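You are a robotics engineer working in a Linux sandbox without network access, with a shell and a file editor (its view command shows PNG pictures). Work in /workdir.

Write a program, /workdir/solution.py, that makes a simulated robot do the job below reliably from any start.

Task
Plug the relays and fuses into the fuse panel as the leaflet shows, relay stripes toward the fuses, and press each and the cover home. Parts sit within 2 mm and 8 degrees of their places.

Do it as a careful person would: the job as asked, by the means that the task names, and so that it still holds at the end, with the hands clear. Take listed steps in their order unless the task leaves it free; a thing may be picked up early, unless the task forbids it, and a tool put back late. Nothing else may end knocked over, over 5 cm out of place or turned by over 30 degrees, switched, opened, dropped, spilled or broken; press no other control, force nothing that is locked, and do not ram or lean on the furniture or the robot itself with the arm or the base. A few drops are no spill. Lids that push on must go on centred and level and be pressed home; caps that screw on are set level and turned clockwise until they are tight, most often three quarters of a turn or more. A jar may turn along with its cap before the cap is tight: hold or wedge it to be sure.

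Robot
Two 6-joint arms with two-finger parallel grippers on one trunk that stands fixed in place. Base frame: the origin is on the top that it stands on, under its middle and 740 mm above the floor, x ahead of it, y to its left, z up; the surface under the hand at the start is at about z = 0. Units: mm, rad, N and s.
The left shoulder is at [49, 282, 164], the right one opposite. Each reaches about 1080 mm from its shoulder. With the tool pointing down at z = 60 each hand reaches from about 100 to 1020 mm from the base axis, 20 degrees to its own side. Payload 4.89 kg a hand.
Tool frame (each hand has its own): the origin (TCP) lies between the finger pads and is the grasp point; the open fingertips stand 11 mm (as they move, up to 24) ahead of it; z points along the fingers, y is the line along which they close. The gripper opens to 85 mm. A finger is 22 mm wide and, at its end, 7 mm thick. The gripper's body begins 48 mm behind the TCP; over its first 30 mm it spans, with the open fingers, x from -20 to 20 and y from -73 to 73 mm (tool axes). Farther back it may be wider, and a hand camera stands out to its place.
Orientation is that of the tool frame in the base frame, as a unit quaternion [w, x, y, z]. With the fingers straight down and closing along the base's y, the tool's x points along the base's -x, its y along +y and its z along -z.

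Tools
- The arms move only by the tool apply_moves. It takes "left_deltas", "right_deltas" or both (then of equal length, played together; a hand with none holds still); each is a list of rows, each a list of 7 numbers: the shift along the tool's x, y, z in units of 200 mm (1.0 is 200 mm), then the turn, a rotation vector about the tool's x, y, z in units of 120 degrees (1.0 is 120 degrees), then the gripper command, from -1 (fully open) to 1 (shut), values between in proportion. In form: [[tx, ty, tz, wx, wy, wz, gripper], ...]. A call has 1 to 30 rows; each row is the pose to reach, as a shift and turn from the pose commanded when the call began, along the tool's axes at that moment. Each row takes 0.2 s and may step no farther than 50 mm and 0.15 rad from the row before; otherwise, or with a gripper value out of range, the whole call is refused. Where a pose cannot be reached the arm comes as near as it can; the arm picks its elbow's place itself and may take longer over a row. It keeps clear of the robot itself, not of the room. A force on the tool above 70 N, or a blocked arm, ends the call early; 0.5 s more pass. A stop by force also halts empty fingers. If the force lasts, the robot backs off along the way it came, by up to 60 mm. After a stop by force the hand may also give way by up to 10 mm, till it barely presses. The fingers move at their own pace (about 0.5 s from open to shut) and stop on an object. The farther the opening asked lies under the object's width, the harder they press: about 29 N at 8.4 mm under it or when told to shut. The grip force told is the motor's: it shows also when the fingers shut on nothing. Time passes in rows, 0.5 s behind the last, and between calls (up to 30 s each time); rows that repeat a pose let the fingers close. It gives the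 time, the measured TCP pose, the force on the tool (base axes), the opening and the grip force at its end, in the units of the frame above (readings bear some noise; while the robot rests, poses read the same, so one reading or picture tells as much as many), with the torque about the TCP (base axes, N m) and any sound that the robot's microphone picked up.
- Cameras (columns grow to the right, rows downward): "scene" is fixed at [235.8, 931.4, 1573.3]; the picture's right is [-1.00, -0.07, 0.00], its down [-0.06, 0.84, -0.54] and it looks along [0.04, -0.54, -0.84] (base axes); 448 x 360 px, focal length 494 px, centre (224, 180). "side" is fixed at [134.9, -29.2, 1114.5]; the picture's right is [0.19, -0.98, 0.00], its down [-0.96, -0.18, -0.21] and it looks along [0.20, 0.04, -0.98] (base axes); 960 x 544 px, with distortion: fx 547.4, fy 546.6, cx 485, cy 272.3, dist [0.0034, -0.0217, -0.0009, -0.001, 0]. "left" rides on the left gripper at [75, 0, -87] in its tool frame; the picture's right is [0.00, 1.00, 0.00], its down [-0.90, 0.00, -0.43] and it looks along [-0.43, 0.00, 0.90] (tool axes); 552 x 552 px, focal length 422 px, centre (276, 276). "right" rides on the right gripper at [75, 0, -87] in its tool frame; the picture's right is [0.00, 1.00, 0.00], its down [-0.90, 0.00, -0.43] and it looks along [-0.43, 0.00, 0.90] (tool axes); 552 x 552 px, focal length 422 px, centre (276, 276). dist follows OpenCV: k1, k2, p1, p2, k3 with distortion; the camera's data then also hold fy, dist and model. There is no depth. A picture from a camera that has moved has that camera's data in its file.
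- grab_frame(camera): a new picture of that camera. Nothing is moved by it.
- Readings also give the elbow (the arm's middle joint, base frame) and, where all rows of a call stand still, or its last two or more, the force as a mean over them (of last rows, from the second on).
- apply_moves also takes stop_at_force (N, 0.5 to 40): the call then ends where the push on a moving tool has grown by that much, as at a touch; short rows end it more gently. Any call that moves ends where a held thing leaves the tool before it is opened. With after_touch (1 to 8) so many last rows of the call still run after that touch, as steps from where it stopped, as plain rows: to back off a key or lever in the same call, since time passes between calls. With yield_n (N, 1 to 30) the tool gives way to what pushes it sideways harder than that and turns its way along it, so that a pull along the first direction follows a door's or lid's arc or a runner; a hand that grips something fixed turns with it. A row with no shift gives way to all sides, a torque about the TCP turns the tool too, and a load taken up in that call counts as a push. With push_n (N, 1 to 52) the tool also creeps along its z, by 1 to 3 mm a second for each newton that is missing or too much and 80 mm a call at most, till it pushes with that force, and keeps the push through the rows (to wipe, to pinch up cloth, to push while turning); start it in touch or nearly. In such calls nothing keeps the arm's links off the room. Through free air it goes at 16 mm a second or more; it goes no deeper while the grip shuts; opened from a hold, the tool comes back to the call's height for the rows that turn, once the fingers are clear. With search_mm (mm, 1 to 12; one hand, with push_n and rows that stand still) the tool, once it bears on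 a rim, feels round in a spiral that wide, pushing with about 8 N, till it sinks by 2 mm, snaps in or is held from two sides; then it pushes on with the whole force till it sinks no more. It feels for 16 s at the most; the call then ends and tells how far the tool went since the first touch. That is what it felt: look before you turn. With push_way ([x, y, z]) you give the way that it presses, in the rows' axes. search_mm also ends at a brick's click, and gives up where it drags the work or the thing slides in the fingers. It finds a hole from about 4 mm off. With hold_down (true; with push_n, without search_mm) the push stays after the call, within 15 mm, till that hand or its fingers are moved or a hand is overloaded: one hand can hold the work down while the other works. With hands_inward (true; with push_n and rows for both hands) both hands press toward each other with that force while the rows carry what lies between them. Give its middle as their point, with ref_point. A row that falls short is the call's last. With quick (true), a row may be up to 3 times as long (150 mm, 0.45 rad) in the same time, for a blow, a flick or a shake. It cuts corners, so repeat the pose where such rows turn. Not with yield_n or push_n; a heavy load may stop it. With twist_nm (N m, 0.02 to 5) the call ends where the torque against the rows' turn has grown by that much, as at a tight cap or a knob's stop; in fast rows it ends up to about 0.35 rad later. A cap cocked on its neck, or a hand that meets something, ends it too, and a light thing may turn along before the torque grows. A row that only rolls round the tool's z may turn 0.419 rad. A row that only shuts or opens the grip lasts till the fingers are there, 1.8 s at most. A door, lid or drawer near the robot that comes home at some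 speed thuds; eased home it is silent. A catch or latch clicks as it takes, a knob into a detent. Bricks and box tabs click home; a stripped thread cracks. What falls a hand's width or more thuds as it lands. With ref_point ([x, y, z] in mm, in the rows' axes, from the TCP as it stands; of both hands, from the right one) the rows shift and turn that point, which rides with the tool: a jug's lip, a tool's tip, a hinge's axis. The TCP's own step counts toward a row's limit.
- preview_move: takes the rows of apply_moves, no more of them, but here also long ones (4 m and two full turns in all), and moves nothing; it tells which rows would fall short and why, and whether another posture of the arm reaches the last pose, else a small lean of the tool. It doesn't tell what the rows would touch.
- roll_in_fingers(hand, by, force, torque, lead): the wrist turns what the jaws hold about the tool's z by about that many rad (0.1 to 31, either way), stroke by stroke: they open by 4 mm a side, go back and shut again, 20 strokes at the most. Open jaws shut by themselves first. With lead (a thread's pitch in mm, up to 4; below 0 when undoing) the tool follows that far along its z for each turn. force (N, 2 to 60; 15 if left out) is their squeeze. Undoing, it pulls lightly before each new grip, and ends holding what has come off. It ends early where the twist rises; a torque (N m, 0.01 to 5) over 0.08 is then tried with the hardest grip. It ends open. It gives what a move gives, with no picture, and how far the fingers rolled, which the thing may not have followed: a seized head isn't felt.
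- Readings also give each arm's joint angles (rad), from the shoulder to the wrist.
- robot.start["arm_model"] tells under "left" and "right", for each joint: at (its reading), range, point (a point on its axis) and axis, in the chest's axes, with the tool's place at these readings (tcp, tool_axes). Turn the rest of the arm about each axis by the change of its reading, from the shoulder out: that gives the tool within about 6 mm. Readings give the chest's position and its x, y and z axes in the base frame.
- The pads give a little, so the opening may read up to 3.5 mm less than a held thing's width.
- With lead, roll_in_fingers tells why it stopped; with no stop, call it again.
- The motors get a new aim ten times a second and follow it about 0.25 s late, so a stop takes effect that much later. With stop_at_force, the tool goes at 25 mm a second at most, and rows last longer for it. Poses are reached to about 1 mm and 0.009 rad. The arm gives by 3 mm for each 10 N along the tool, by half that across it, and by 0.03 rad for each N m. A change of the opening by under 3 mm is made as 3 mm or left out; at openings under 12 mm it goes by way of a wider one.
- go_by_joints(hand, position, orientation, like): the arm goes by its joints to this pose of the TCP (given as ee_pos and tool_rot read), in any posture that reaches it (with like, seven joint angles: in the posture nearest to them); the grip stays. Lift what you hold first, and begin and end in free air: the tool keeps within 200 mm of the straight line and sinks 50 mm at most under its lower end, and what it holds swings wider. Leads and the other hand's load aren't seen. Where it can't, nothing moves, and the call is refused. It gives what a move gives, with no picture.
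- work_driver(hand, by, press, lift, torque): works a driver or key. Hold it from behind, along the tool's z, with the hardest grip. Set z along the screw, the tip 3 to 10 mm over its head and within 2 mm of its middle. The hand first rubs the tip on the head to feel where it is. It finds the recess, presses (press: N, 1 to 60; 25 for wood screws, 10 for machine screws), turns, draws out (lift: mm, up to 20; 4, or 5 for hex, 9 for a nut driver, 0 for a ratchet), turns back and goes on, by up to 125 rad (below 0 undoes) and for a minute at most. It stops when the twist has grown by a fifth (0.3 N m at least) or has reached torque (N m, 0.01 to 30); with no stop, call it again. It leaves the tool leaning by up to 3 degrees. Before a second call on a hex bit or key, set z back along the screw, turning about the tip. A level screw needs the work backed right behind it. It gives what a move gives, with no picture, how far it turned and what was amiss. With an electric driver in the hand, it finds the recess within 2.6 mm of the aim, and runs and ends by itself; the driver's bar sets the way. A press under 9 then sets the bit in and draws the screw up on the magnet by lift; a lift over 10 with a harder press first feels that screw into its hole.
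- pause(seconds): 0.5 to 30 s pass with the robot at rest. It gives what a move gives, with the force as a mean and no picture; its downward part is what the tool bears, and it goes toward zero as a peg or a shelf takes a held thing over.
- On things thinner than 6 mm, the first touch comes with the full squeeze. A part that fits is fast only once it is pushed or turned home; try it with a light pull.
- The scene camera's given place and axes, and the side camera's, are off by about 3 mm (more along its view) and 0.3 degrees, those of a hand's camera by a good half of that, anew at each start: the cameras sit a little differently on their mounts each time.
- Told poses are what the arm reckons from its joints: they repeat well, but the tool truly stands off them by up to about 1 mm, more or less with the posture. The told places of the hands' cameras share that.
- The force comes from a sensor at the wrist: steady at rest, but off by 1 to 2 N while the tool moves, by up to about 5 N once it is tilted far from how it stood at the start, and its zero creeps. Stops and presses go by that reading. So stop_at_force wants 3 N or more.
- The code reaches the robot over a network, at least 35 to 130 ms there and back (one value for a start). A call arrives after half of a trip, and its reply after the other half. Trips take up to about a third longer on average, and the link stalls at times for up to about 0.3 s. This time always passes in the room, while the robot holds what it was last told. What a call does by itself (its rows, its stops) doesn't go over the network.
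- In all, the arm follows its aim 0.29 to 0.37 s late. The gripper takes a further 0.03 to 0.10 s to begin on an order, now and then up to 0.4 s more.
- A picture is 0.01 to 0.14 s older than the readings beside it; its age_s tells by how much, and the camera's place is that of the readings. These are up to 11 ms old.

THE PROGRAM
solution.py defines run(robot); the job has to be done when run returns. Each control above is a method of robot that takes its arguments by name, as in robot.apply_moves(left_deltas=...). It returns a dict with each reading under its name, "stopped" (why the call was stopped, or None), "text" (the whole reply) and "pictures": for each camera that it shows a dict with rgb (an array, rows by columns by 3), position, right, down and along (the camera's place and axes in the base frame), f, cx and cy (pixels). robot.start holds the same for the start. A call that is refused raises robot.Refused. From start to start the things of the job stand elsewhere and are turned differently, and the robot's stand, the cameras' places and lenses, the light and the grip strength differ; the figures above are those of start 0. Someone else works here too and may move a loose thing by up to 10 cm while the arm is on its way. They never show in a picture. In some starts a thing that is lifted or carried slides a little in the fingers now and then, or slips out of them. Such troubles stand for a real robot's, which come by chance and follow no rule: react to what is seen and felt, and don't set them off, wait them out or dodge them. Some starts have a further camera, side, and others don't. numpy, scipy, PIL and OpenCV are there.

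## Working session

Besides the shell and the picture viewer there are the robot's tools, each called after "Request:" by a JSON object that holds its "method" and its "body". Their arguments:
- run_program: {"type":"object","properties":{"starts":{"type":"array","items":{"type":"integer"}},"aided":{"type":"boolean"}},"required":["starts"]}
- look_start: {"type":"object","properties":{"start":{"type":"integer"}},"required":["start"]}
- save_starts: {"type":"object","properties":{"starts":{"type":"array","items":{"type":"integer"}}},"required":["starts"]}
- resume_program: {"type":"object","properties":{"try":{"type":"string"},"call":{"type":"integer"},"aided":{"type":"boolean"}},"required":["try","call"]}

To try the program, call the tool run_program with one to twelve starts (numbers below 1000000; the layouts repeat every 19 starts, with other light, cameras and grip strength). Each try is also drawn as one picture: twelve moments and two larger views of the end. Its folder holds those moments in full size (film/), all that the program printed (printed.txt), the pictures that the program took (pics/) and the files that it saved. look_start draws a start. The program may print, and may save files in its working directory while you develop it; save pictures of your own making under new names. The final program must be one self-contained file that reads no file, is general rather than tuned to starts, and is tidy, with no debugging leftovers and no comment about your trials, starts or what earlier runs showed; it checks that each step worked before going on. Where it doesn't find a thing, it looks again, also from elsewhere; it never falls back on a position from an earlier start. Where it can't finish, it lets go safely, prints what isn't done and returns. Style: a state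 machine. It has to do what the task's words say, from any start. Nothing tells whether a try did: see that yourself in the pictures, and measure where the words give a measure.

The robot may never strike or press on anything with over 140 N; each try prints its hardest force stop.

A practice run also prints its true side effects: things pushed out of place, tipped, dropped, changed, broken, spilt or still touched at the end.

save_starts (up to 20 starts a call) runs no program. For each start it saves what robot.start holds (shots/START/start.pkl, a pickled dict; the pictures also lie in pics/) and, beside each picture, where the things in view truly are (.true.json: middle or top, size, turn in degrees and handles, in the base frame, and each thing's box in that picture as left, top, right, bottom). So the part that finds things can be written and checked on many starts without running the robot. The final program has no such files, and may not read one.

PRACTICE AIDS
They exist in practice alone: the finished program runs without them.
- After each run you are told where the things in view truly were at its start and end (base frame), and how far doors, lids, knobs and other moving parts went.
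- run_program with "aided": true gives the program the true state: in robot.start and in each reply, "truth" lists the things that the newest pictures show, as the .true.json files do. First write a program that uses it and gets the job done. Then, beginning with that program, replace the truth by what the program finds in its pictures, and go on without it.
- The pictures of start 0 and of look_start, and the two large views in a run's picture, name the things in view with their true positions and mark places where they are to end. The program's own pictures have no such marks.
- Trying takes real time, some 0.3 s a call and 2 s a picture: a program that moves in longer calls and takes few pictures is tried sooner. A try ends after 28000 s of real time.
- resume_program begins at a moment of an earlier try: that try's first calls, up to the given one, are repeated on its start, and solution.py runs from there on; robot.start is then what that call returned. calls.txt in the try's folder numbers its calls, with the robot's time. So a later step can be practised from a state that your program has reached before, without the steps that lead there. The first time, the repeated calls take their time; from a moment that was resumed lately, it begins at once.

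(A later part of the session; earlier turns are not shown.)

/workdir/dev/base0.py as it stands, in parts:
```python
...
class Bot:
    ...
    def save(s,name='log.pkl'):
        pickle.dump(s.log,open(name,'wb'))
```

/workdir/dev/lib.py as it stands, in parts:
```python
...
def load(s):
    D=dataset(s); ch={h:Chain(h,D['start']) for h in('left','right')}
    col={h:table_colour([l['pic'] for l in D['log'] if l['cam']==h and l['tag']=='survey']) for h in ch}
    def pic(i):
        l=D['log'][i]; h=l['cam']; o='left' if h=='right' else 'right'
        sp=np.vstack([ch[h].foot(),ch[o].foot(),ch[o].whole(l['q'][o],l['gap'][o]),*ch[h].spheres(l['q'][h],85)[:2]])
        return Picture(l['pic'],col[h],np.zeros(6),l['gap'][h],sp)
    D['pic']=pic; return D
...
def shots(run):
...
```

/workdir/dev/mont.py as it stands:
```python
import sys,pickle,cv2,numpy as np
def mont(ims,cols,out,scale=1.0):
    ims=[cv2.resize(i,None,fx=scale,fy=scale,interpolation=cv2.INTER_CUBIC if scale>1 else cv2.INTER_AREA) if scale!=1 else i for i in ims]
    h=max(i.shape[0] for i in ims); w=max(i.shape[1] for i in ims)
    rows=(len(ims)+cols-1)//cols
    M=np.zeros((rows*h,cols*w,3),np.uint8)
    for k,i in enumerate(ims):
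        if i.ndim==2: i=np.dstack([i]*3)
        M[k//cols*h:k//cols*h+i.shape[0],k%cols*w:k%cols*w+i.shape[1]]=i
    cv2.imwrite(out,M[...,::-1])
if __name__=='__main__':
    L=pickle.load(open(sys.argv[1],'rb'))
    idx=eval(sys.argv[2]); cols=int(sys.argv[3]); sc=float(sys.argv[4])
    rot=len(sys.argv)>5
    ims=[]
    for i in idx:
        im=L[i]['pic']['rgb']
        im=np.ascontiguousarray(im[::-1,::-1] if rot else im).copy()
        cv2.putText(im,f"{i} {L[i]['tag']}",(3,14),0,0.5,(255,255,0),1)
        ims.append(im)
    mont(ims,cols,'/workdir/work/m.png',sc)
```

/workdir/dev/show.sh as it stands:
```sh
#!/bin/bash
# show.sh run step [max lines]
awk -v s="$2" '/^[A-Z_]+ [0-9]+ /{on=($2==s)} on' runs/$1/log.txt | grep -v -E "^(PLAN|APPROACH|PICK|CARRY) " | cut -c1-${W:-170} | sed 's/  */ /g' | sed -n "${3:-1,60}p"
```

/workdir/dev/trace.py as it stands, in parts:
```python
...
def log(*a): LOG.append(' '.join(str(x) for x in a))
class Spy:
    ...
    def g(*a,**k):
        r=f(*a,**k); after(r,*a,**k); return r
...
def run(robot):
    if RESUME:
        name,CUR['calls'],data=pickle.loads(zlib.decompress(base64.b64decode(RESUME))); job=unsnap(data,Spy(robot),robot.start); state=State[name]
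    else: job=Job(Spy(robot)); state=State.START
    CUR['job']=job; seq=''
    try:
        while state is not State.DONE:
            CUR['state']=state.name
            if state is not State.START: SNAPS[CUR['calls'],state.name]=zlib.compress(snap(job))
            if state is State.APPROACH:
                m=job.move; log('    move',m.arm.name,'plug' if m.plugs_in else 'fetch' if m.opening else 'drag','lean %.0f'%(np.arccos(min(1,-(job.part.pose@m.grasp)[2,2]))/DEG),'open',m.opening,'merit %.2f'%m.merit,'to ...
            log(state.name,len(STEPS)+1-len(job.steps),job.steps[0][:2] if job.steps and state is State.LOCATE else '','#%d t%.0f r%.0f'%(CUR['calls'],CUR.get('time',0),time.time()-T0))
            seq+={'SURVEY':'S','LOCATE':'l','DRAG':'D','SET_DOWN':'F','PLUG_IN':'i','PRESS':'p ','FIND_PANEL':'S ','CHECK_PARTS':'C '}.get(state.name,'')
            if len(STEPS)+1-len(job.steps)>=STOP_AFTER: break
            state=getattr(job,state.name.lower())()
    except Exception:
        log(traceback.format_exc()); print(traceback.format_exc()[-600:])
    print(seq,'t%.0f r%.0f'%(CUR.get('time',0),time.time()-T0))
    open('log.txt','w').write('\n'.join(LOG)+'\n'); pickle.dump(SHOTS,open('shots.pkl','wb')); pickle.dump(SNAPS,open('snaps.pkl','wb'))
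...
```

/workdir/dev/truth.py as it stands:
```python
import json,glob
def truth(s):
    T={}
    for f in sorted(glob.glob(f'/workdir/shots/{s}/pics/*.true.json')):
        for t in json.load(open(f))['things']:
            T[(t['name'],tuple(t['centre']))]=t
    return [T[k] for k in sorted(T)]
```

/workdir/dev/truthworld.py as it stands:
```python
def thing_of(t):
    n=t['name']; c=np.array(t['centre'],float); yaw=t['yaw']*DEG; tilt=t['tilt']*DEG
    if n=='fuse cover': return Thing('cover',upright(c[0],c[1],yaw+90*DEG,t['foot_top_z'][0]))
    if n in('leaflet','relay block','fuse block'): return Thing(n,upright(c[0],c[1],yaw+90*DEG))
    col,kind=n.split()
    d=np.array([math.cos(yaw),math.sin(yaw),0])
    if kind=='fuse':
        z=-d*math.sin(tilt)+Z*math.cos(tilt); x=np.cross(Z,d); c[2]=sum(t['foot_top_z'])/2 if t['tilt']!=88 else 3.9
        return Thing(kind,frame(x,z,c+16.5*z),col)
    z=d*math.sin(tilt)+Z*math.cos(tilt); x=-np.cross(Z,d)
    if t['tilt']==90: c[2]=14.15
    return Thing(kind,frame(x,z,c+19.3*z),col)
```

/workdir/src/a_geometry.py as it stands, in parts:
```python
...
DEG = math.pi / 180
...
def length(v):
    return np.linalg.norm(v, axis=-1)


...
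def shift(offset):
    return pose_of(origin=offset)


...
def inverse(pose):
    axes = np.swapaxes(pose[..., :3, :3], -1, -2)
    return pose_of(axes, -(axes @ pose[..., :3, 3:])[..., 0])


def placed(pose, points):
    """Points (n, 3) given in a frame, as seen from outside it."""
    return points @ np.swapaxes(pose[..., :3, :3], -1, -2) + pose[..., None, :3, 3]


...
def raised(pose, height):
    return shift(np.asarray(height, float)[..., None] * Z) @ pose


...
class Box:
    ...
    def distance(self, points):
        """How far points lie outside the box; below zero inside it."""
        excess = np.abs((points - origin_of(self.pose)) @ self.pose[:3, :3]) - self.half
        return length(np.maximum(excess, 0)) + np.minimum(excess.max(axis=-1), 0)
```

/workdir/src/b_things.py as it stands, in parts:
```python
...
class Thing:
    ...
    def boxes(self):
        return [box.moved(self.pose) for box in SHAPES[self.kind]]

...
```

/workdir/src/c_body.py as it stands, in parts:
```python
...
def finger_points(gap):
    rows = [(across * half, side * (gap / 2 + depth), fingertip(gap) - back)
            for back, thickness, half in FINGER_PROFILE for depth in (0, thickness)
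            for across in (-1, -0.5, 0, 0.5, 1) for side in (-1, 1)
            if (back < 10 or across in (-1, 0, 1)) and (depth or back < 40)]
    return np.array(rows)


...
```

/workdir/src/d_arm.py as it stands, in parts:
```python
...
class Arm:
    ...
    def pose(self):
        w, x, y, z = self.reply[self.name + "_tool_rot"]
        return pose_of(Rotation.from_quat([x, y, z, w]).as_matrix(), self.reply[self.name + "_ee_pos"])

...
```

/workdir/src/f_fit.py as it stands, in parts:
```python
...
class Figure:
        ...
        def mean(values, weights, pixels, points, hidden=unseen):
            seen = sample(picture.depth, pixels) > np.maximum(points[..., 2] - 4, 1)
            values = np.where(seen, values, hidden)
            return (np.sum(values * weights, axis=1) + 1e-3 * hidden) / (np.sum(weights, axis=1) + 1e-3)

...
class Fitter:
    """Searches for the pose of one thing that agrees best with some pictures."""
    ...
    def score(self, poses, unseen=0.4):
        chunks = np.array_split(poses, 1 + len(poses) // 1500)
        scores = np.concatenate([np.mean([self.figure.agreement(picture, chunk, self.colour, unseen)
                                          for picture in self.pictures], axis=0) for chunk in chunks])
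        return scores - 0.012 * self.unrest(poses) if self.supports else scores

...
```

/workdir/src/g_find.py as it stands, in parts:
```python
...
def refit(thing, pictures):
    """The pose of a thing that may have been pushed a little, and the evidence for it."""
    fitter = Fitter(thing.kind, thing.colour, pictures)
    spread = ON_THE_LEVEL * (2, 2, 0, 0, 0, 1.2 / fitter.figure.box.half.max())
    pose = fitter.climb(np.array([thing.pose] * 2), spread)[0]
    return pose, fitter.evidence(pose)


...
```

View /workdir/work/m.png

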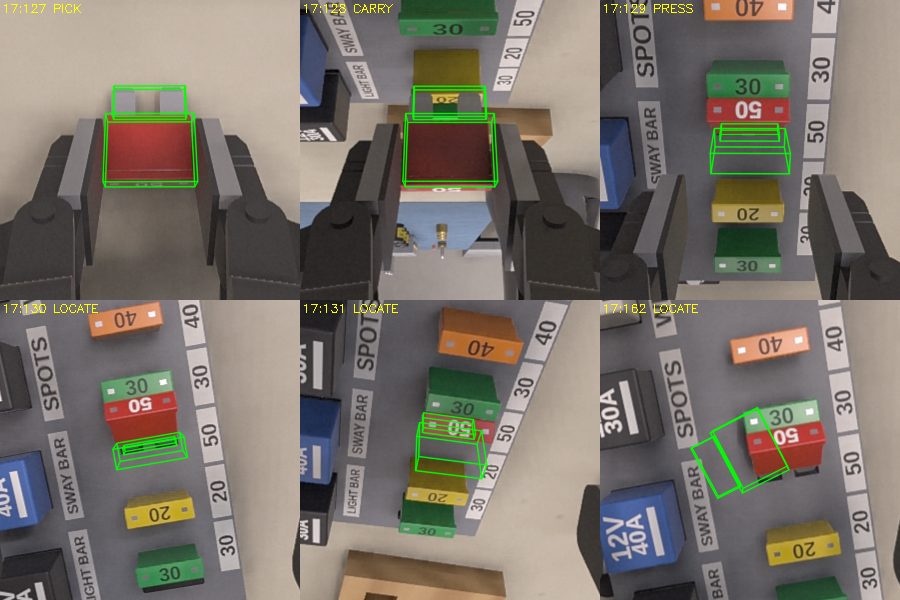

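```bash
cd /workdir; cat > dev/plugstats.py <<'E'
import glob,re,sys,numpy as np
rows=[]
for f in sorted(glob.glob('/workdir/runs/0*/log.txt')):
    if int(f.split('/')[-2][:3])<int(sys.argv[1]): continue
    L=open(f).read().splitlines()
    for i,l in enumerate(L):
        if l.startswith('PLUG_IN'):
            step=int(l.split()[1]); j=i+1; offs=[]
            while L[j].startswith(' '):
                m=re.search(r'F \[(.*?)\].*gap (\S+) (\S+) (stop)? *off \[(.*?)\]',L[j])
                if m: offs.append((np.fromstring(m[5],sep=' '),np.fromstring(m[1],sep=' '),m[3],bool(m[4])))
                j+=1
            lean=[x for x in L[:i] if 'move' in x and 'lean' in x][-1].split('lean')[1].split()[0]
            nxt=L[j].split()[0]; ref=L[j+1] if nxt=='PRESS' and 'refit' in L[j+1] else ''
            k=j+1
            while L[k].startswith(' '): k+=1
            ok=any('snap' in x for x in L[j:k])
            rows.append((f.split('/')[-2],step,lean,offs,nxt,ref,ok))
for name,sel in (('relay',lambda s:s<5),('fuse',lambda s:5<=s<13)):
    R=[r for r in rows if sel(r[1]) and r[4]=='PRESS' and r[3]]
    z=np.array([r[3][-1][0][2] for r in R]); print(name,len(R),'z hist',dict(zip(*[x.tolist() for x in np.unique(np.round(z*2)/2,return_counts=True)])))
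    print(' n pushes',dict(zip(*[x.tolist() for x in np.unique([len(r[3]) for r in R],return_counts=True)])))
    for r in R:
        if not r[6] or r[3][-1][0][2]>5.4: print('  ',r[0],r[1],'lean',r[2],[(o[0].tolist(),o[2],o[3]) for o in r[3][-3:]],r[5][14:].replace('  ',' '),r[6])
print('not entered:',[(r[0],r[1],r[2],len(r[3]),r[4]) for r in rows if r[4]!='PRESS'])
E
python3 dev/plugstats.py 18 | cut -c1-250
```

```text
relay 110 z hist {2.5: 2, 3.0: 3, 3.5: 15, 4.0: 30, 4.5: 35, 5.0: 9, 5.5: 5, 6.0: 6, 6.5: 3, 7.5: 1, 8.0: 1}
 n pushes {1: 6, 2: 4, 3: 87, 4: 3, 5: 6, 6: 1, 7: 1, 9: 1, 12: 1}
   019_start10 0 lean 25 [([0.6, 1.2, 7.8], '8', True), ([0.2, 1.2, 8.2], '8', True), ([0.0, 1.4, 7.8], '13', False)] 55 [-0.3 -0.5 0. ] 0.6deg ev 0.53 True
   019_start10 1 lean 45 [([-1.2, 1.0, 6.9], '8', True), ([-1.3, 1.1, 6.5], '8', True), ([-1.9, 0.9, 5.8], '13', False)] 61 [-1.5 0.3 0. ] 0.5deg ev 0.59 True
   019_start18 2 lean 25 [([0.3, -0.5, 6.1], '8', True), ([0.5, -0.4, 6.0], '8', True), ([0.3, -0.6, 5.6], '13', True)] 54 [-1.1 1.1 0. ] 0.0deg ev 0.76 True
   019_start18 4 lean 30 [([0.7, -3.8, 8.7], '8', True), ([0.7, -3.8, 8.6], '8', True), ([0.6, -3.6, 6.5], '13', True)] 74 [-1. -0.1 0. ] 0.1deg ev 0.63 True
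   019_start9 0 lean 25 [([0.1, 0.7, 9.2], '8', True), ([-0.3, 0.7, 8.0], '8', True), ([-0.6, 0.8, 7.7], '13', False)] 30 [-0.7 0.  0. ] 0.4deg ev 0.55 True
   021_start201 4 lean 50 [([0.4, 0.4, 7.3], '8', True), ([0.4, 0.4, 7.2], '8', True), ([0.6, 0.3, 6.0], '13', True)] 67 [-0.5 -1.5 0. ] 2.8deg ev 0.49 True
   021_start202 1 lean 45 [([-0.6, 0.3, 7.1], '8', True), ([-0.7, 0.3, 7.0], '8', True), ([-0.6, 0.5, 5.9], '13', True)] 39 [-0.4 -0.7 0. ] 2.5deg ev 0.51 True
   021_start202 4 lean 45 [([-0.8, 0.9, 7.2], '8', True), ([-0.9, 0.7, 7.1], '8', True), ([-0.8, 0.5, 5.5], '13', True)] 66 [0.6 1.3 0. ] 1.3deg ev 0.66 True
   021_start204 3 lean 50 [([-0.4, 0.0, 6.0], '8', True), ([-0.4, 0.0, 6.0], '8', True), ([-0.4, -0.2, 5.5], '13', True)] 51 [-0.1 -1.3 0. ] 0.1deg ev 0.71 True
   021_start204 4 lean 45 [([-0.1, 0.2, 7.9], '8', True), ([0.1, 0.2, 7.3], '8', True), ([-0.3, -0.2, 6.1], '13', True)] 60 [0.2 1.2 0. ] 0.6deg ev 0.64 True
   022_start208 4 lean 45 [([-0.3, 0.4, 6.9], '8', True), ([-0.2, 0.4, 6.8], '8', True), ([-0.2, 0.3, 5.8], '13', True)] 62 [-0.5 -1.  0. ] 1.5deg ev 0.48 True
   022_start210 3 lean 40 [([-0.9, -0.3, 7.1], '8', True), ([-0.9, -0.3, 6.9], '8', True), ([-1.3, -0.4, 6.6], '13', False)] 93 [ 1.3 -0.6 0. ] 0.7deg ev 0.71 True
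   022_start210 4 lean 45 [([0.4, -2.6, 7.7], '8', True), ([0.5, -2.5, 7.2], '8', True), ([0.6, -2.9, 6.4], '13', True)] 104 [-0.6 -0.2 0. ] 3.2deg ev 0.61 True
   022_start216 4 lean 30 [([0.6, 0.0, 7.4], '8', True), ([0.6, 0.0, 7.1], '8', True), ([0.7, -0.1, 6.2], '13', True)] 73 [-1.9 0.1 0. ] 0.0deg ev 0.67 True
fuse 169 z hist {3.5: 5, 4.0: 34, 4.5: 35, 5.0: 39, 5.5: 25, 6.0: 17, 6.5: 11, 7.0: 1, 7.5: 1, 8.0: 1}
 n pushes {1: 3, 3: 151, 4: 3, 6: 3, 8: 3, 9: 2, 10: 1, 12: 1, 19: 1, 22: 1}
   018_start2 10 lean 43 [([-0.3, -0.2, 7.2], '8', True), ([-0.4, 0.3, 5.9], '8', True), ([-0.4, 0.6, 5.9], '13', True)] 100 [ 0.3 -0.1 0. ] 0.0deg ev 0.83 True
   018_start2 12 lean 43 [([-1.0, 0.6, 9.0], '8', True), ([-0.9, 0.4, 7.2], '8', True), ([-1.3, 0.7, 5.7], '13', True)] 122 [-0.4 0.2 0. ] 1.1deg ev 0.74 True
   018_start3 9 lean 49 [([-0.5, 0.6, 7.6], '8', True), ([-0.5, 0.5, 7.6], '8', True), ([-0.3, 0.6, 6.7], '13', True)] 136 [-0.7 -0.2 0. ] 0.2deg ev 0.76 True
   018_start4 10 lean 48 [([0.3, -1.0, 8.0], '8', True), ([0.0, -0.6, 6.5], '8', True), ([-0.0, -0.5, 5.7], '13', True)] 154 [0.8 1.2 0. ] 0.5deg ev 0.56 True
   018_start4 11 lean 43 [([0.1, -0.1, 6.1], '8', True), ([0.1, -0.4, 6.0], '8', True), ([0.2, -0.1, 5.5], '13', True)] 160 [-0.3 -0.  0. ] 0.4deg ev 0.71 True
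   018_start5 6 lean 38 [([-0.7, -0.6, 8.9], '8', True), ([-0.6, -0.6, 8.8], '8', True), ([-0.4, -0.0, 6.5], '13', True)] 103 [-0.9 0.4 0. ] 0.1deg ev 0.76 True
   018_start5 10 lean 48 [([-0.1, -0.2, 7.3], '8', True), ([-0.2, 0.1, 6.8], '8', True), ([-0.2, 0.2, 6.6], '13', True)] 137 [-0.3 0.5 0. ] 0.8deg ev 0.62 True
   019_start10 10 lean 53 [([0.7, 0.8, 8.5], '8', True), ([0.3, 0.8, 7.3], '8', True), ([0.1, 0.9, 5.7], '13', True)] 170 [ 0.3 -0.2 0. ] 0.2deg ev 0.77 True
   019_start10 11 lean 48 [([0.0, 1.2, 6.6], '8', True), ([0.0, 1.1, 6.4], '8', True), ([0.0, 1.0, 6.2], '13', True)] 189 [-0.2 0.5 0. ] 0.2deg ev 0.69 True
   019_start13 11 lean 43 [([0.2, -0.1, 6.6], '8', True), ([0.4, -0.1, 6.4], '8', True), ([0.4, 0.0, 6.3], '13', True)] 192 [0.7 1. 0. ] 0.5deg ev 0.72 True
   019_start13 12 lean 48 [([-0.3, -0.3, 8.9], '8', True), ([0.1, -0.4, 7.2], '8', True), ([0.1, -0.3, 6.6], '13', True)] 206 [-0.5 0.3 0. ] 1.4deg ev 0.72 True
   019_start18 12 lean 43 [([0.8, -0.4, 6.3], '8', True), ([1.0, -0.2, 5.7], '8', True), ([1.1, -0.2, 5.5], '13', True)] 146 [0.6 0.5 0. ] 0.8deg ev 0.69 True
   019_start6 9 lean 18 [([-0.3, -1.3, 7.5], '8', True), ([-0.2, -1.1, 7.4], '8', True), ([-0.3, -0.8, 6.3], '13', True)] 101 [-0.2 1.3 0. ] 2.1deg ev 0.71 True
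   019_start7 5 lean 23 [([1.0, 1.1, 6.6], '8', True), ([0.9, 1.0, 6.3], '8', True), ([1.0, 0.8, 5.7], '13', True)] 67 [-0. -0.8 0. ] 0.1deg ev 0.82 True
   019_start7 11 lean 43 [([0.7, 2.0, 8.4], '8', True), ([0.7, 1.8, 7.5], '8', True), ([0.8, 2.4, 6.6], '13', True)] 137 [ 0.2 -0.4 0. ] 0.2deg ev 0.76 True
   019_start9 11 lean 43 [([-0.9, 2.7, 9.2], '8', True), ([-0.9, 2.6, 9.0], '8', True), ([-0.1, 2.5, 7.4], '13', True)] 102 [-0.4 2.4 0. ] 0.7deg ev 0.66 True
   019_start9 12 lean 43 [([0.3, 0.4, 6.3], '8', True), ([0.3, 0.3, 6.2], '8', True), ([0.3, 0.3, 6.0], '13', True)] 108 [ 0.2 -0.2 0. ] 1.4deg ev 0.71 True
   021_start201 5 lean 43 [([0.9, 0.1, 8.3], '8', True), ([0.6, 0.0, 6.8], '8', True), ([0.8, -0.1, 5.6], '13', False)] 73 [ 0.8 -0.3 0. ] 0.3deg ev 0.77 True
   021_start201 6 lean 43 [([1.3, 0.4, 6.5], '8', True), ([1.3, 0.4, 6.9], '8', True), ([1.3, 0.5, 5.8], '13', True)] 82 [ 0. -0.5 0. ] 0.3deg ev 0.81 True
   021_start201 9 lean 42 [([1.9, 0.7, 10.9], '8', True), ([2.0, 0.7, 9.4], '8', True), ([1.9, 1.2, 7.9], '13', True)] 106 [ 0.4 -0.1 0. ] 0.2deg ev 0.81 True
   021_start201 12 lean 48 [([0.3, 0.7, 6.7], '8', True), ([0.5, 0.5, 6.4], '8', True), ([0.5, 0.7, 6.2], '13', True)] 127 [0.1 0.1 0. ] 0.6deg ev 0.73 True
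   021_start202 6 lean 48 [([0.0, 0.4, 6.5], '8', True), ([0.1, 0.6, 6.3], '8', True), ([0.1, 0.5, 5.7], '13', True)] 81 [-0.1 0.7 0. ] 1.2deg ev 0.79 True
   021_start202 7 lean 43 [([0.1, 0.4, 5.8], '8', True), ([0.0, 0.4, 5.7], '8', True), ([0.1, 0.4, 5.5], '13', True)] 87 [0.6 0. 0. ] 0.5deg ev 0.75 True
   021_start202 10 lean 43 [([-0.5, -0.6, 9.2], '8', True), ([-0.3, -0.5, 7.4], '8', True), ([-0.3, -0.1, 6.0], '13', True)] 125 [ 0. -0.5 0. ] 0.4deg ev 0.80 True
   021_start202 11 lean 48 [([0.1, 0.4, 6.5], '8', True), ([-0.0, 0.4, 6.3], '8', True), ([0.1, 0.7, 5.7], '13', True)] 134 [-0. -0.1 0. ] 2.0deg ev 0.68 True
   021_start202 12 lean 48 [([-0.5, -0.1, 7.4], '8', True), ([-0.5, -0.2, 6.6], '8', True), ([-0.2, -0.3, 5.9], '13', True)] 149 [ 0.7 -0.4 0. ] 0.6deg ev 0.70 True
   021_start204 9 lean 28 [([-0.6, -1.5, 8.5], '8', True), ([-0.7, -0.7, 7.2], '8', True), ([-0.7, -0.9, 6.9], '13', True)] 102 [-0.2 -0.2 0. ] 3.6deg ev 0.72 True
   021_start204 10 lean 48 [([-0.3, -0.4, 7.6], '8', True), ([-0.1, -0.3, 6.8], '8', True), ([-0.1, -0.3, 6.5], '13', True)] 111 [-0.2 0.1 0. ] 0.2deg ev 0.65 True
   021_start204 11 lean 43 [([0.1, -0.6, 6.0], '8', True), ([0.1, -0.5, 6.0], '8', True), ([0.1, -0.5, 6.0], '13', True)] 120 [ 0.3 -0.1 0. ] 0.7deg ev 0.74 True
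   021_start204 12 lean 48 [([0.1, 0.0, 6.2], '8', True), ([0.1, 0.0, 5.9], '8', True), ([0.1, 0.2, 5.6], '13', True)] 129 [0.4 0.1 0. ] 0.5deg ev 0.71 True
   021_start205 12 lean 48 [([0.5, -0.2, 7.4], '8', True), ([0.4, 0.1, 6.3], '8', True), ([0.4, 0.2, 6.1], '13', True)] 118 [0.2 0.5 0. ] 0.2deg ev 0.72 True
   021_start207 8 lean 39 [([0.5, -2.2, 6.4], '8', True), ([0.4, -2.2, 6.4], '8', True), ([0.5, -2.1, 6.5], '13', True)] 94 [ 0.4 -2.  0. ] 3.5deg ev 0.66 True
   021_start207 11 lean 48 [([0.8, -0.5, 6.5], '8', True), ([0.7, -0.2, 6.0], '8', True), ([0.7, -0.3, 5.7], '13', True)] 115 [ 0.1 -0.4 0. ] 0.5deg ev 0.65 True
   021_start207 12 lean 48 [([0.4, -0.9, 7.4], '8', True), ([0.6, -1.1, 6.0], '8', True), ([0.6, -1.0, 5.7], '13', True)] 124 [ 0.2 -0.1 0. ] 0.1deg ev 0.70 True
   022_start208 7 lean 49 [([-0.3, 0.2, 7.4], '8', True), ([-0.3, 0.4, 7.1], '8', True), ([-0.3, 0.4, 5.9], '13', True)] 91 [0.4 0.1 0. ] 1.0deg ev 0.73 True
   022_start208 9 lean 43 [([-1.0, -0.2, 8.9], '8', True), ([-0.7, -0.2, 7.3], '8', True), ([-1.0, 0.2, 6.3], '13', True)] 108 [0.1 1. 0. ] 0.6deg ev 0.72 True
   022_start208 12 lean 48 [([-0.0, 0.9, 7.9], '8', True), ([-0.2, 0.8, 6.5], '8', True), ([-0.4, 0.3, 6.0], '13', True)] 153 [ 0.3 -0.1 0. ] 2.7deg ev 0.71 True
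   022_start209 10 lean 43 [([1.0, -1.1, 5.8], '8', True), ([1.0, -0.9, 5.8], '8', True), ([1.0, -0.8, 5.5], '13', True)] 99 [ 0. -0.2 0. ] 1.3deg ev 0.79 True
   022_start209 12 lean 48 [([1.0, -1.2, 7.2], '8', True), ([1.3, -1.1, 6.6], '8', True), ([1.4, -1.0, 6.2], '13', True)] 120 [0.4 0.2 0. ] 0.6deg ev 0.72 True
   022_start210 7 lean 48 [([0.5, -0.5, 6.6], '8', True), ([0.7, -0.5, 6.2], '8', True), ([0.6, -0.9, 6.2], '13', True)] 146 [ 1. -7.2 0. ] 1.6deg ev 0.37 False
   022_start210 7 lean 56 [([0.3, 0.5, 6.8], '8', True), ([0.6, 0.3, 6.2], '8', True), ([0.9, -0.9, 4.7], '13', False)] 152 [0.8 4.1 0. ] 0.1deg ev 0.70 False
   022_start210 7 lean 48 [([1.0, -1.1, 6.8], '8', True), ([1.0, -1.2, 6.7], '8', True), ([1.0, -1.2, 6.1], '13', True)] 161 [ 0.4 -0.3 0. ] 2.1deg ev 0.74 True
   022_start214 12 lean 48 [([0.1, 0.7, 7.0], '8', True), ([0.1, 0.7, 7.0], '8', True), ([0.5, 0.5, 6.4], '13', True)] 241 [0.7 0.3 0. ] 0.1deg ev 0.73 True
   022_start216 11 lean 43 [([1.9, -0.4, 6.4], '8', True), ([1.9, -0.6, 6.3], '8', True), ([1.8, -0.1, 6.0], '13', True)] 159 [0.6 0.2 0. ] 0.6deg ev 0.76 True
   022_start217 6 lean 48 [([-0.4, -0.3, 7.8], '8', True), ([-0.4, -0.1, 6.4], '8', True), ([-0.4, 0.2, 5.7], '13', True)] 87 [-0.3 0.2 0. ] 2.2deg ev 0.77 True
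   022_start217 10 lean 48 [([-0.2, 0.2, 7.1], '8', True), ([-0.1, 0.3, 6.2], '8', True), ([-0.2, 0.3, 6.1], '13', True)] 120 [0.1 0.8 0. ] 0.0deg ev 0.66 True
   022_start217 11 lean 48 [([-0.6, 0.2, 6.2], '8', True), ([-0.6, 0.2, 6.1], '8', True), ([-0.7, 0.0, 6.0], '13', True)] 129 [ 0.9 -6.1 0. ] 2.0deg ev 0.34 False
not entered: [('018_start3', 5, '23', 23, 'CARRY'), ('019_start10', 10, '23', 25, 'CARRY'), ('019_start10', 11, '43', 31, 'CARRY'), ('019_start13', 12, '48', 23, 'CARRY'), ('019_start18', 0, '25', 30, 'CARRY'), ('021_start202', 10, '39', 25, 'CARRY')
```

```bash
cd /workdir; cat > dev/letgostats.py <<'E'
exec(open('/workdir/dev/lib.py').read())
import collections
rows=[]
for f in sorted(glob.glob('/workdir/runs/0*/shots.pkl')):
    run=f.split('/')[-2]
    if int(run[:3])<int(sys.argv[1]): continue
    S=pickle.load(open(f,'rb'))
    for i,s in enumerate(S):
        if s['state']=='PRESS' and S[i-1]['state']=='CARRY' and s['truth'] and S[i-1]['truth']:
            k,_,c=s['part']; g=s['goal']; cz=31 if k=='fuse' else 34
            def nearest(tr): 
                t=[t for t in tr if t['name']==f'{c} {k}']; return min(t,key=lambda t:length(np.array(t['centre'][:2])-g[:2,3])) if t else None
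            a,b=nearest(S[i-1]['truth']),nearest(s['truth'])
            if not a or not b: continue
            held=S[i-1]['pose']@inverse(s['grasp']); exp=placed(held,np.array([[0,0,cz-g[2,3]]]))[0]
            rows.append((run,i,k,np.array(a['centre'])-exp,a['tilt'],b['centre'][2]-cz,b['tilt'],np.array(b['centre'][:2])-g[:2,3]))
    del S
for k in('fuse','relay'):
    R=[r for r in rows if r[2]==k]; E=np.array([r[3] for r in R])
    print(k,len(R),'held err mean',E.mean(0),'sd',E.std(0),'held tilt',sorted(collections.Counter(r[4] for r in R).items()))
    print('  after z',sorted(collections.Counter(r[5] for r in R).items()),'tilt',sorted(collections.Counter(r[6] for r in R).items()))
    for r in R:
        if r[6]>8 or r[5]>5: print('   ',*r)
E
python3 dev/letgostats.py 18
```

```text
fuse 169 held err mean [ 0.05 -0.03 -0.09] sd [0.46 0.91 0.87] held tilt [(0, 98), (1, 56), (2, 6), (9, 2), (10, 4), (11, 2), (38, 1)]
  after z [(2.0, 2), (3.0, 3), (4.0, 31), (5.0, 98), (6.0, 29), (7.0, 5), (8.0, 1)] tilt [(0, 120), (1, 42), (2, 2), (7, 1), (9, 1), (35, 1), (37, 1), (108, 1)]
    018_start2 100 fuse [-0.03 -1.32  0.31] 0 6.0 1 [-0.82  0.23]
    018_start3 136 fuse [ 0.1   0.69 -1.72] 9 6.0 1 [0.06 0.13]
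    018_start3 205 fuse [-0.42  0.18  1.5 ] 1 6.0 1 [1.38 0.97]
    018_start5 103 fuse [ 0.69  0.45 -0.51] 11 6.0 0 [0.07 0.78]
    018_start5 137 fuse [ 0.79  0.74 -0.32] 0 6.0 0 [0.   0.78]
    019_start10 189 fuse [-1.14  0.41 -0.15] 0 6.0 0 [-0.55  0.7 ]
    019_start10 198 fuse [ 0.3  -0.04  1.19] 0 6.0 0 [1.   0.49]
    019_start13 192 fuse [ 0.27 -0.16 -0.26] 2 6.0 2 [ 0.62 -0.01]
    019_start13 206 fuse [-0.19 -0.11 -0.27] 0 6.0 1 [ 0.6  -1.01]
    019_start18 140 fuse [-0.24  0.03  0.8 ] 0 6.0 0 [0.65 0.26]
    019_start18 146 fuse [-0.66  0.22  0.42] 1 6.0 1 [ 0.61 -0.74]
    019_start6 101 fuse [-0.02 -1.13 -0.71] 10 6.0 1 [-0.46  0.22]
    019_start9 102 fuse [ 0.2   0.02 -0.73] 10 7.0 9 [0.57 2.08]
    019_start9 108 fuse [ 0.53 -0.93 -0.04] 1 6.0 1 [0.56 0.08]
    021_start201 88 fuse [0.17 0.62 0.73] 0 6.0 0 [1.61 0.85]
    021_start201 106 fuse [ 0.26 -0.47 -3.46] 11 6.0 0 [1.72 0.85]
    021_start201 121 fuse [-0.37  0.06  0.35] 0 6.0 0 [0.66 0.93]
    021_start202 87 fuse [ 0.46 -0.51 -0.33] 0 6.0 0 [0.1  0.68]
    021_start202 134 fuse [ 0.58 -0.1   0.77] 0 6.0 0 [-0.02  0.68]
    021_start204 102 fuse [ 0.53 -0.81 -0.31] 10 7.0 1 [-0.07 -0.82]
    021_start204 111 fuse [-0.15  0.18 -0.73] 0 6.0 0 [-0.26 -0.82]
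    021_start204 129 fuse [ 0.13 -0.35 -0.26] 0 6.0 0 [-0.13  0.18]
    021_start205 106 fuse [0.66 0.24 0.74] 0 6.0 0 [ 1.52 -0.73]
    021_start207 94 fuse [ 0.06 -0.59 -0.18] 10 7.0 7 [ 0.77 -2.84]
    021_start207 115 fuse [ 0.24 -0.1   1.18] 0 7.0 0 [ 0.31 -0.08]
    022_start208 91 fuse [ 0.28 -1.45 -0.23] 9 6.0 0 [-0.53  0.6 ]
    022_start208 153 fuse [ 0.19 -1.51  0.41] 2 6.0 0 [-0.49  0.6 ]
    022_start209 99 fuse [-0.25 -0.19  0.03] 0 6.0 0 [ 0.88 -0.95]
    022_start210 146 fuse [0.75 0.59 2.12] 0 8.0 35 [  2.77 -11.56]
    022_start210 152 fuse [2.66 9.75 1.26] 38 4.0 108 [ 2.77 12.44]
    022_start210 161 fuse [ 0.52  0.76 -0.11] 0 6.0 1 [ 1.77 -0.56]
    022_start214 241 fuse [ 0.74  0.19 -0.34] 0 6.0 0 [0.39 0.05]
    022_start216 159 fuse [-0.07  0.01 -0.18] 2 6.0 2 [ 1.46 -0.54]
    022_start216 168 fuse [-0.46 -0.61  0.32] 0 6.0 1 [0.43 0.07]
    022_start217 120 fuse [-0.98 -0.94 -0.09] 0 6.0 1 [-1.06  0.16]
    022_start217 129 fuse [-0.06 -0.52  1.99] 0 7.0 37 [-0.85 -9.47]
relay 110 held err mean [0.09 0.   0.01] sd [0.53 0.54 0.97] held tilt [(0, 32), (1, 74), (2, 1), (3, 3)]
  after z [(2.0, 1), (3.0, 1), (4.0, 68), (5.0, 38), (8.0, 1), (9.0, 1)] tilt [(0, 66), (1, 40), (2, 1), (3, 2), (4, 1)]
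    019_start10 55 relay [-1.23 -0.47  0.98] 1 9.0 0 [-0.53  1.18]
    019_start9 30 relay [ 0.56 -1.05 -0.56] 1 8.0 1 [ 0.57 -0.42]
```

```bash
cd /workdir; cat > dev/stopstats.py <<'E'
exec(open('/workdir/dev/lib.py').read())
import re
rows=[]
for f in sorted(glob.glob('/workdir/runs/0*/shots.pkl')):
    run=f.split('/')[-2]
    if int(run[:3])<18: continue
    S=pickle.load(open(f,'rb')); L=open(f.replace('shots.pkl','log.txt')).read().splitlines()
    for i,s in enumerate(S):
        if s['state']=='PRESS' and S[i-1]['state']=='CARRY' and s['truth'] and S[i-1]['truth'] and s['part'][0]=='fuse':
            k,_,c=s['part']; g=s['goal']; cz=31
            def nearest(tr): 
                t=[t for t in tr if t['name']==f'{c} {k}']; return min(t,key=lambda t:length(np.array(t['centre'][:2])-g[:2,3])) if t else None
            a,b=nearest(S[i-1]['truth']),nearest(s['truth'])
            if not a or not b or a['tilt']>3: continue
            held=S[i-1]['pose']@inverse(s['grasp']); err=np.array(a['centre'])-placed(held,np.array([[0,0,cz-g[2,3]]]))[0]
            j=[n for n,l in enumerate(L) if f'refit pic {i} ' in l][0]
            m=re.search(r'F \[(.*?)\].*gap (\S+) (\S+) (stop)? *off \[(.*?)\]',L[j-2]); off=np.fromstring(m[5],sep=' ')
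            tool=raised(g,4)@s['grasp']; P=placed(tool,finger_points(23)); boxes=[bx for t in s['things'] if t[0] in('fuse',) for bx in Thing(*t).boxes()[:1]]
            sp=min([bx.distance(P).min() for bx in boxes]+[20])
            rows.append((np.arccos(-tool[2,2])/DEG,sp,P[:,2].min()-26,off[2],err[2],b['centre'][2]-cz,bool(m[4]),off[0],off[1],int(run[:3]),int(run[9:]),i))
R=np.array(rows,float); np.save('work/stop.npy',R)
for lo,hi in((-9,1),(1,2),(2,3),(3,5),(5,8),(8,19),(19,99)):
    r=R[(R[:,1]>=lo)&(R[:,1]<hi)]
    if len(r): print('spare',lo,hi,len(r),'lean %.0f'%r[:,0].mean(),'believed %.1f sd %.1f'%(r[:,3].mean(),r[:,3].std()),'true %.1f sd %.1f'%((r[:,3]+r[:,4]).mean(),(r[:,3]+r[:,4]).std()),'after %.1f'%r[:,5].mean(),'stopped %.2f'%r[:,6].mean())
print(R[R[:,3]+R[:,4]>6.4])
E
python3 dev/stopstats.py
```

```text
spare -9 1 17 lean 42 believed 6.0 sd 0.5 true 5.9 sd 0.8 after 5.9 stopped 1.00
spare 1 2 33 lean 39 believed 5.4 sd 0.6 true 5.4 sd 0.9 after 5.4 stopped 0.97
spare 2 3 8 lean 29 believed 4.5 sd 0.4 true 4.7 sd 0.4 after 4.5 stopped 1.00
spare 8 19 30 lean 49 believed 4.3 sd 0.5 true 4.6 sd 0.6 after 4.8 stopped 0.53
spare 19 99 72 lean 47 believed 4.7 sd 0.6 true 4.5 sd 0.7 after 4.6 stopped 0.86
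[[ 40.16   0.97   8.45   5.2    1.5    6.     1.     1.1    0.6   18.     3.   205.  ]
 [ 40.13   1.06   8.53   5.7    0.77   6.     1.     0.1    0.7   21.   202.   134.  ]
 [ 40.2    1.28   8.77   5.7    1.18   7.     1.     0.7   -0.3   21.   207.   115.  ]
 [ 40.1    1.66   9.18   6.     0.41   6.     1.    -0.4    0.3   22.   208.   153.  ]
 [ 39.9    0.59   8.57   6.2    2.12   8.     1.     0.6   -0.9   22.   210.   146.  ]
 [ 39.95   1.23   8.86   6.     1.99   7.     1.    -0.7    0.    22.   217.   129.  ]]
```

```bash
cd /workdir; cat > dev/heldfit.py <<'E'
exec(open('/workdir/dev/lib.py').read())
rows=[]
for f in sorted(glob.glob('/workdir/runs/0*/shots.pkl')):
    run=f.split('/')[-2]
    if int(run[:3])<21: continue
    S,pic=shots(run)
    for i,s in enumerate(S):
        if s['state']=='CARRY' and S[i-1]['state']=='PICK' and s['truth'] and s['part'][0]==sys.argv[1]:
            k,_,c=s['part']; g=s['goal']; cz=31 if k=='fuse' else 34
            t=[t for t in s['truth'] if t['name']==f'{c} {k}' and t['centre'][2]>55]
            if not t or t[0]['tilt']>3: continue
            held=s['pose']@inverse(s['grasp']); err=np.array(t[0]['centre'])-placed(held,np.array([[0,0,cz-g[2,3]]]))[0]
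            out=[]
            for j in (i-1,i):
                p=pic(j,False); pose=S[j]['pose']@inverse(s['grasp']); F=Fitter(k,c,[p]); d=np.arange(-4,4.1,0.2)
                sc=F.score(pose@shift(d[:,None]*Z)); w=np.exp((sc-sc.max())/0.01); out+=[w@d/w.sum(),sc.max()]
            a=S[i-2]; pose=S[i-1]['pose']@inverse(s['grasp']); r=refit(Thing(k,pose,c),[pic(i-2)])[0] if a['state']=='APPROACH' else pose
            ex=(inverse(pose)@a['part'][1])[2,3]
            rows.append((err[2],*out,(inverse(pose)@r)[2,3],ex,np.arccos(-S[i-1]['pose'][2,2])/DEG,pose[2,2],int(run[9:]),i))
R=np.array(rows); np.save(f'work/held{sys.argv[1]}.npy',R); R=R[np.abs(R[:,8])<0.3]
print(len(R),'err mean %.2f sd %.2f'%(R[:,0].mean(),R[:,0].std()))
for n,j in(('pick',1),('carry',3),('hover',5),('examine',6)): e=R[:,j]-R[:,0]; print(n,'bias %.2f sd %.2f max %.1f'%(e.mean(),e.std(),np.abs(e-e.mean()).max()))
print(R[np.abs(R[:,0])>1.2])
E
export OMP_NUM_THREADS=1; python3 dev/heldfit.py fuse > /tmp/f.txt & python3 dev/heldfit.py relay > /tmp/r.txt; wait; cat /tmp/f.txt /tmp/r.txt
```

```text
92 err mean -0.24 sd 1.14
pick bias -0.11 sd 1.27 max 4.4
carry bias -0.63 sd 1.04 max 4.9
hover bias 0.43 sd 1.31 max 4.9
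examine bias 0.04 sd 1.09 max 4.5
[[ -1.27  -0.18   0.75  -1.74   0.57   0.32  -0.23  47.92   0.03 201.   126.  ]
 [ -1.52  -1.16   0.72  -1.83   0.7   -0.23  -0.22  47.81   0.04 202.    80.  ]
 [ -2.21   0.24   0.67  -3.34   0.58  -0.97  -1.32  43.41   0.03 202.   124.  ]
 [ -1.93   0.54   0.68  -2.46   0.74   1.27  -1.47  43.2    0.03 205.    63.  ]
 [ -2.28   0.56   0.68  -1.63   0.71   2.07  -2.03  42.95   0.03 205.    75.  ]
 [ -2.13  -1.16   0.76  -3.39   0.72  -0.46   0.5   48.15   0.03 206.    70.  ]
 [ -5.06  -0.82   0.7   -3.77   0.39   0.31  -0.49  48.18   0.03 208.    85.  ]
 [ -3.1   -0.83   0.61  -3.62   0.6   -0.11   0.16  42.94   0.03 208.   102.  ]
 [ -1.81   0.63   0.66  -3.45   0.6    1.47  -1.39  43.1    0.03 208.   107.  ]
 [  1.58  -1.29   0.62   1.33   0.54  -0.34  -0.08  47.9    0.03 209.    89.  ]
 [  2.12   0.39   0.68   0.74   0.54   0.32  -0.45  48.1    0.03 210.   145.  ]
 [ -2.35  -1.25   0.69  -2.16   0.59   0.02  -0.05  42.76   0.04 210.   166.  ]
 [ -2.6   -0.66   0.72  -3.02   0.6   -0.14   0.2   43.02   0.03 214.    93.  ]
 [ -1.92  -0.25   0.71  -2.93   0.51   0.58  -0.58  47.99   0.03 214.   211.  ]
 [  1.26   0.79   0.65   1.13   0.64   0.24   0.03  33.11   0.03 216.    84.  ]
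 [  1.55  -0.68   0.66   0.23   0.49  -0.41   0.42  32.77   0.03 216.   126.  ]
 [ -2.33  -0.58   0.72  -2.67   0.55   0.54  -0.45  52.91   0.03 216.   138.  ]
 [  1.99  -0.94   0.7    1.41   0.47  -0.68   0.71  48.05   0.03 217.   128.  ]]
64 err mean -0.31 sd 1.20
pick bias 0.46 sd 1.44 max 5.5
carry bias -0.73 sd 1.07 max 3.2
hover bias 0.44 sd 1.40 max 3.5
examine bias 0.23 sd 1.18 max 3.0
[[  1.32   0.92   0.64   0.34   0.59  -0.18   0.17  45.01   0.   201.    37.  ]
 [  2.6    0.48   0.64   2.69   0.51   0.13  -0.13  45.17   0.   201.    50.  ]
 [ -2.17  -1.5    0.56  -3.29   0.44   0.4   -0.42  50.16   0.   201.    66.  ]
 [ -1.62  -1.75   0.65  -2.74   0.6    0.36  -0.31  45.17  -0.   202.    38.  ]
 [ -1.68   0.01   0.51  -2.     0.57  -0.11   0.55  44.9   -0.   202.    65.  ]
 [ -1.77   2.24   0.45  -1.44   0.58   1.12  -1.31  45.07  -0.   204.    59.  ]
 [ -1.42  -0.49   0.59  -1.84   0.41  -0.19   0.11  50.1   -0.   207.    63.  ]
 [ -1.58  -0.39   0.61  -2.83   0.51  -0.04   0.32  45.31  -0.01 208.    61.  ]
 [  1.39   1.02   0.57  -1.02   0.63   0.56  -0.48  24.78   0.   209.    50.  ]
 [  1.46   1.07   0.59   0.78   0.61   0.19  -0.41  45.06  -0.   210.    29.  ]
 [  1.21   1.79   0.44   0.16   0.46   0.4   -0.37  44.82   0.01 210.    51.  ]
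 [ -2.7    0.69   0.67  -3.69   0.62   0.98  -0.92  40.04  -0.   210.    87.  ]
 [ -1.84  -0.37   0.55  -3.6    0.6    1.53  -0.92  40.27  -0.   210.    92.  ]
 [ -2.94   0.49   0.55  -3.97   0.53   0.    -0.    44.94   0.   210.    98.  ]
 [ -2.36   3.64   0.29  -0.23   0.51   1.59  -1.3   45.22  -0.   210.   103.  ]
 [ -2.08  -0.43   0.65  -1.59   0.56  -0.05   0.12  45.18  -0.   216.    29.  ]
 [ -2.29   0.15   0.64  -2.28   0.55   0.4   -0.25  50.03   0.   216.    49.  ]
 [  1.25  -0.76   0.6    2.01   0.48  -0.66   0.71  49.69  -0.   216.    54.  ]
 [ -2.46  -0.81   0.57  -2.44   0.41   0.57  -0.57  44.85  -0.   216.    67.  ]
 [ -2.1    0.91   0.42  -3.46   0.39  -0.88   0.17  30.07  -0.   216.    72.  ]]
```

```bash
cd /workdir; cat > /tmp/c.py <<'E'
exec(open('/workdir/dev/lib.py').read())
import re
R=[]
for f in sorted(glob.glob('/workdir/runs/0*/shots.pkl')):
    run=f.split('/')[-2]
    if int(run[:3])<18: continue
    S=pickle.load(open(f,'rb')); L=open(f.replace('shots.pkl','log.txt')).read().splitlines()
    for i,s in enumerate(S):
        if s['state']=='CARRY' and s['truth']:
            k,_,c=s['part']; g=s['goal']; cz=31 if k=='fuse' else 34
            t=[t for t in s['truth'] if t['name']==f'{c} {k}' and t['centre'][2]>55]
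            j=[n for n,l in enumerate(L) if l.startswith('PLUG_IN') and f"#{s['call']} " in l]
            if not t or not j: continue
            held=s['pose']@inverse(s['grasp']); err=np.array(t[0]['centre'])-placed(held,np.array([[0,0,cz-g[2,3]]]))[0]
            offs=[]
            for l in L[j[0]+1:j[0]+7]:
                m=re.search(r'gap (\S+) (\S+) (stop)? *off \[(.*?)\]',l)
                if not l.startswith(' '): break
                if m: offs.append((np.fromstring(m[4],sep=' ')[2],m[2]))
            if offs and offs[0][0]+err[2]>9.3: print(run,k,'tilt',t[0]['tilt'],'err %.1f'%err[2],'true',[('%.1f'%(o+err[2]))+('!' if f=='13' else '') for o,f in offs])
E
python3 /tmp/c.py; W=190 dev/show.sh 022_start210 7 1,45 | grep -v stock
```

```text
018_start2 relay tilt 0 err 0.7 true ['9.5', '4.9', '4.4!']
018_start3 fuse tilt 3 err -0.5 true ['11.2', '11.3', '11.3', '11.3', '11.2', '11.1']
018_start4 relay tilt 1 err 0.4 true ['9.8', '5.9', '4.4!']
018_start5 fuse tilt 11 err -0.5 true ['11.4', '8.0', '8.1', '7.0!', '11.4', '8.4']
019_start10 relay tilt 1 err 1.0 true ['11.5', '11.4', '8.8', '9.2', '8.8!']
019_start10 relay tilt 1 err 1.5 true ['9.9', '5.4']
019_start10 fuse tilt 15 err 1.8 true ['10.8', '10.8', '10.7', '10.7', '10.6', '10.8']
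019_start13 fuse tilt 0 err -0.1 true ['10.0', '9.2', '11.4', '10.0', '10.4', '9.4']
019_start18 relay tilt 3 err 0.5 true ['11.2', '5.0', '4.6', '4.3!']
019_start18 relay tilt 3 err -2.3 true ['12.0', '12.0', '11.8', '11.8', '12.0', '10.8']
019_start6 fuse tilt 10 err -0.7 true ['11.2', '11.4', '11.1', '11.1', '11.2', '11.1']
019_start7 relay tilt 1 err -0.2 true ['9.5', '5.8', '5.4', '4.6!']
019_start9 relay tilt 1 err -0.6 true ['10.5', '10.6', '8.6', '7.4', '7.1!']
019_start9 relay tilt 0 err 0.1 true ['9.6', '5.2', '4.9!']
019_start9 fuse tilt 10 err -0.7 true ['11.5', '11.4', '10.1', '11.3', '10.2', '11.3']
021_start201 relay tilt 1 err 1.3 true ['11.0', '11.0', '5.3', '4.9', '4.5!']
021_start201 fuse tilt 11 err -3.5 true ['10.4', '6.1', '6.1', '5.8!', '10.5', '8.4']
021_start202 fuse tilt 10 err -1.8 true ['10.6', '10.4', '10.3', '10.6', '10.4', '9.3']
021_start204 relay tilt 0 err -0.7 true ['9.4', '9.1', '5.8', '5.5', '4.2!']
021_start204 fuse tilt 10 err -0.3 true ['11.4', '8.3', '8.2', '11.5', '9.3', '8.5']
021_start207 fuse tilt 10 err -0.2 true ['10.9', '6.2', '6.2', '6.3!']
022_start208 relay tilt 10 err -1.6 true ['12.2', '12.2', '12.1', '12.1', '11.9', '12.0']
022_start208 relay tilt 1 err -1.6 true ['9.6', '11.4', '5.3', '5.2', '4.2!']
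022_start210 relay tilt 1 err 1.2 true ['10.0', '9.3', '5.2', '5.3', '4.8!']
022_start210 relay tilt 0 err -1.8 true ['11.3', '11.1', '11.5', '5.3', '5.1', '4.8!']
022_start210 relay tilt 2 err -2.4 true ['11.3', '5.3', '4.8', '4.0!']
022_start217 fuse tilt 32 err 1.9 true ['11.2', '11.0', '11.0', '10.9', '10.9', '10.9']
LOCATE 7 ('fuse', 'green') #740 t1692 r1576
 examine pic 141 [169.8 107.8 4.2] z [10. -1. 0.] ev 0.89 True
 examine pic 142 [169.4 107.6 4.2] z [10. -1. 0.] ev 0.82 True
 move right plug lean 48 open 45.1 merit 1.58 to [338.2 134.6 48. ]
 refit pic 143 [ 0.7 -0.1 0. ] 0.1deg ev 0.81
PLUG_IN 7 #763 t1741 r1596
 #765 r [338.8 113.6 62.2] F [-0.9 3.7 2.2] gap 29.3 8 stop off [ 0.5 -0.5 6.6]
 #766 r [338.9 113.6 61.8] F [-0.8 3. 2. ] gap 29.3 8 stop off [ 0.7 -0.5 6.2]
 #767 r [338.8 113.1 61.7] F [-0.8 3.2 2.1] gap 29.3 13 stop off [ 0.6 -0.9 6.2]
PRESS 7 #769 t1754 r1602
 refit pic 146 [ 1. -7.2 0. ] 1.6deg ev 0.37
LOCATE 7 ('fuse', 'green') #772 t1758 r1604
 examine pic 147 [336.6 125.2 40.7] z [10. -0. -1.] ev 0.70 True
 examine pic 148 [339.8 122.2 49.5] z [ -1. -10. 3.] ev 0.61 True
 move right plug lean 56 open 45.1 merit 1.66 to [338.2 134.6 48. ]
 refit pic 149 [-0.5 -1.2 0. ] 1.9deg ev 0.54
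PLUG_IN 7 #792 t1808 r1634
 #794 r [338.5 122.5 63. ] F [-0.8 3. 1.5] gap 29.6 8 stop off [0.3 0.5 6.8]
 #795 r [338.9 122.3 62.4] F [-0.8 2.5 2.5] gap 29.6 8 stop off [0.6 0.3 6.2]
 #796 r [339.2 121. 60.8] F [ 0.4 -0.1 11.8] gap 29.6 13 off [ 0.9 -0.9 4.7]
PRESS 7 #798 t1822 r1641
 refit pic 152 [0.8 4.1 0. ] 0.1deg ev 0.70
 push_home FAILED
LOCATE 7 ('fuse', 'green') #804 t1833 r1646
 examine pic 153 [338.7 141.8 30.2] z [ 0. -10. 0.] ev 0.87 True
 examine pic 154 [338.8 142.8 30.2] z [ 0. -10. 0.] ev 0.72 True
 move right fetch lean 2 open 45.1 merit 0.99 to [240. 139. 4.6]
 refit pic 155 [ 0.4 -3.5 0. ] 1.4deg ev 0.75
SET_DOWN 7 #821 t1868 r1663
 #823 r [240.1 141. 24.7] F [-0.8 -0.2 0.8] gap 29.3 4 stop 
LOCATE 7 ('fuse', 'green') #825 t1877 r1667
 examine pic 156 [239.6 151. 4.2] z [ 0. -10. 0.] ev 0.85 True
 examine pic 157 [239.3 151.2 4.2] z [ 0. -10. 0.] ev 0.80 True
 move right plug lean 48 open 45.1 merit 1.58 to [338.2 134.6 48. ]
 refit pic 158 [-0.2 -0.5 0. ] 0.8deg ev 0.79
PLUG_IN 7 #846 t1922 r1687
 #848 r [339.3 113.3 62. ] F [-0.7 2.4 2.9] gap 29.3 8 stop off [ 1. -1.1 6.8]
 #849 r [339.3 113.2 61.9] F [-1. 3.4 1.5] gap 29.3 8 stop off [ 1. -1.2 6.7]
 #850 r [339.3 113.2 61.3] F [-0.8 3.4 1.9] gap 29.3 13 stop off [ 1. -1.2 6.1]
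PRESS 7 #852 t1934 r1693
 refit pic 161 [ 0.4 -0.3 0. ] 2.1deg ev 0.74
 #857 r [339.1 134.1 70.5] F [-1.8 -0.8 2.2] gap 0.0 28 stop heard: snap
```

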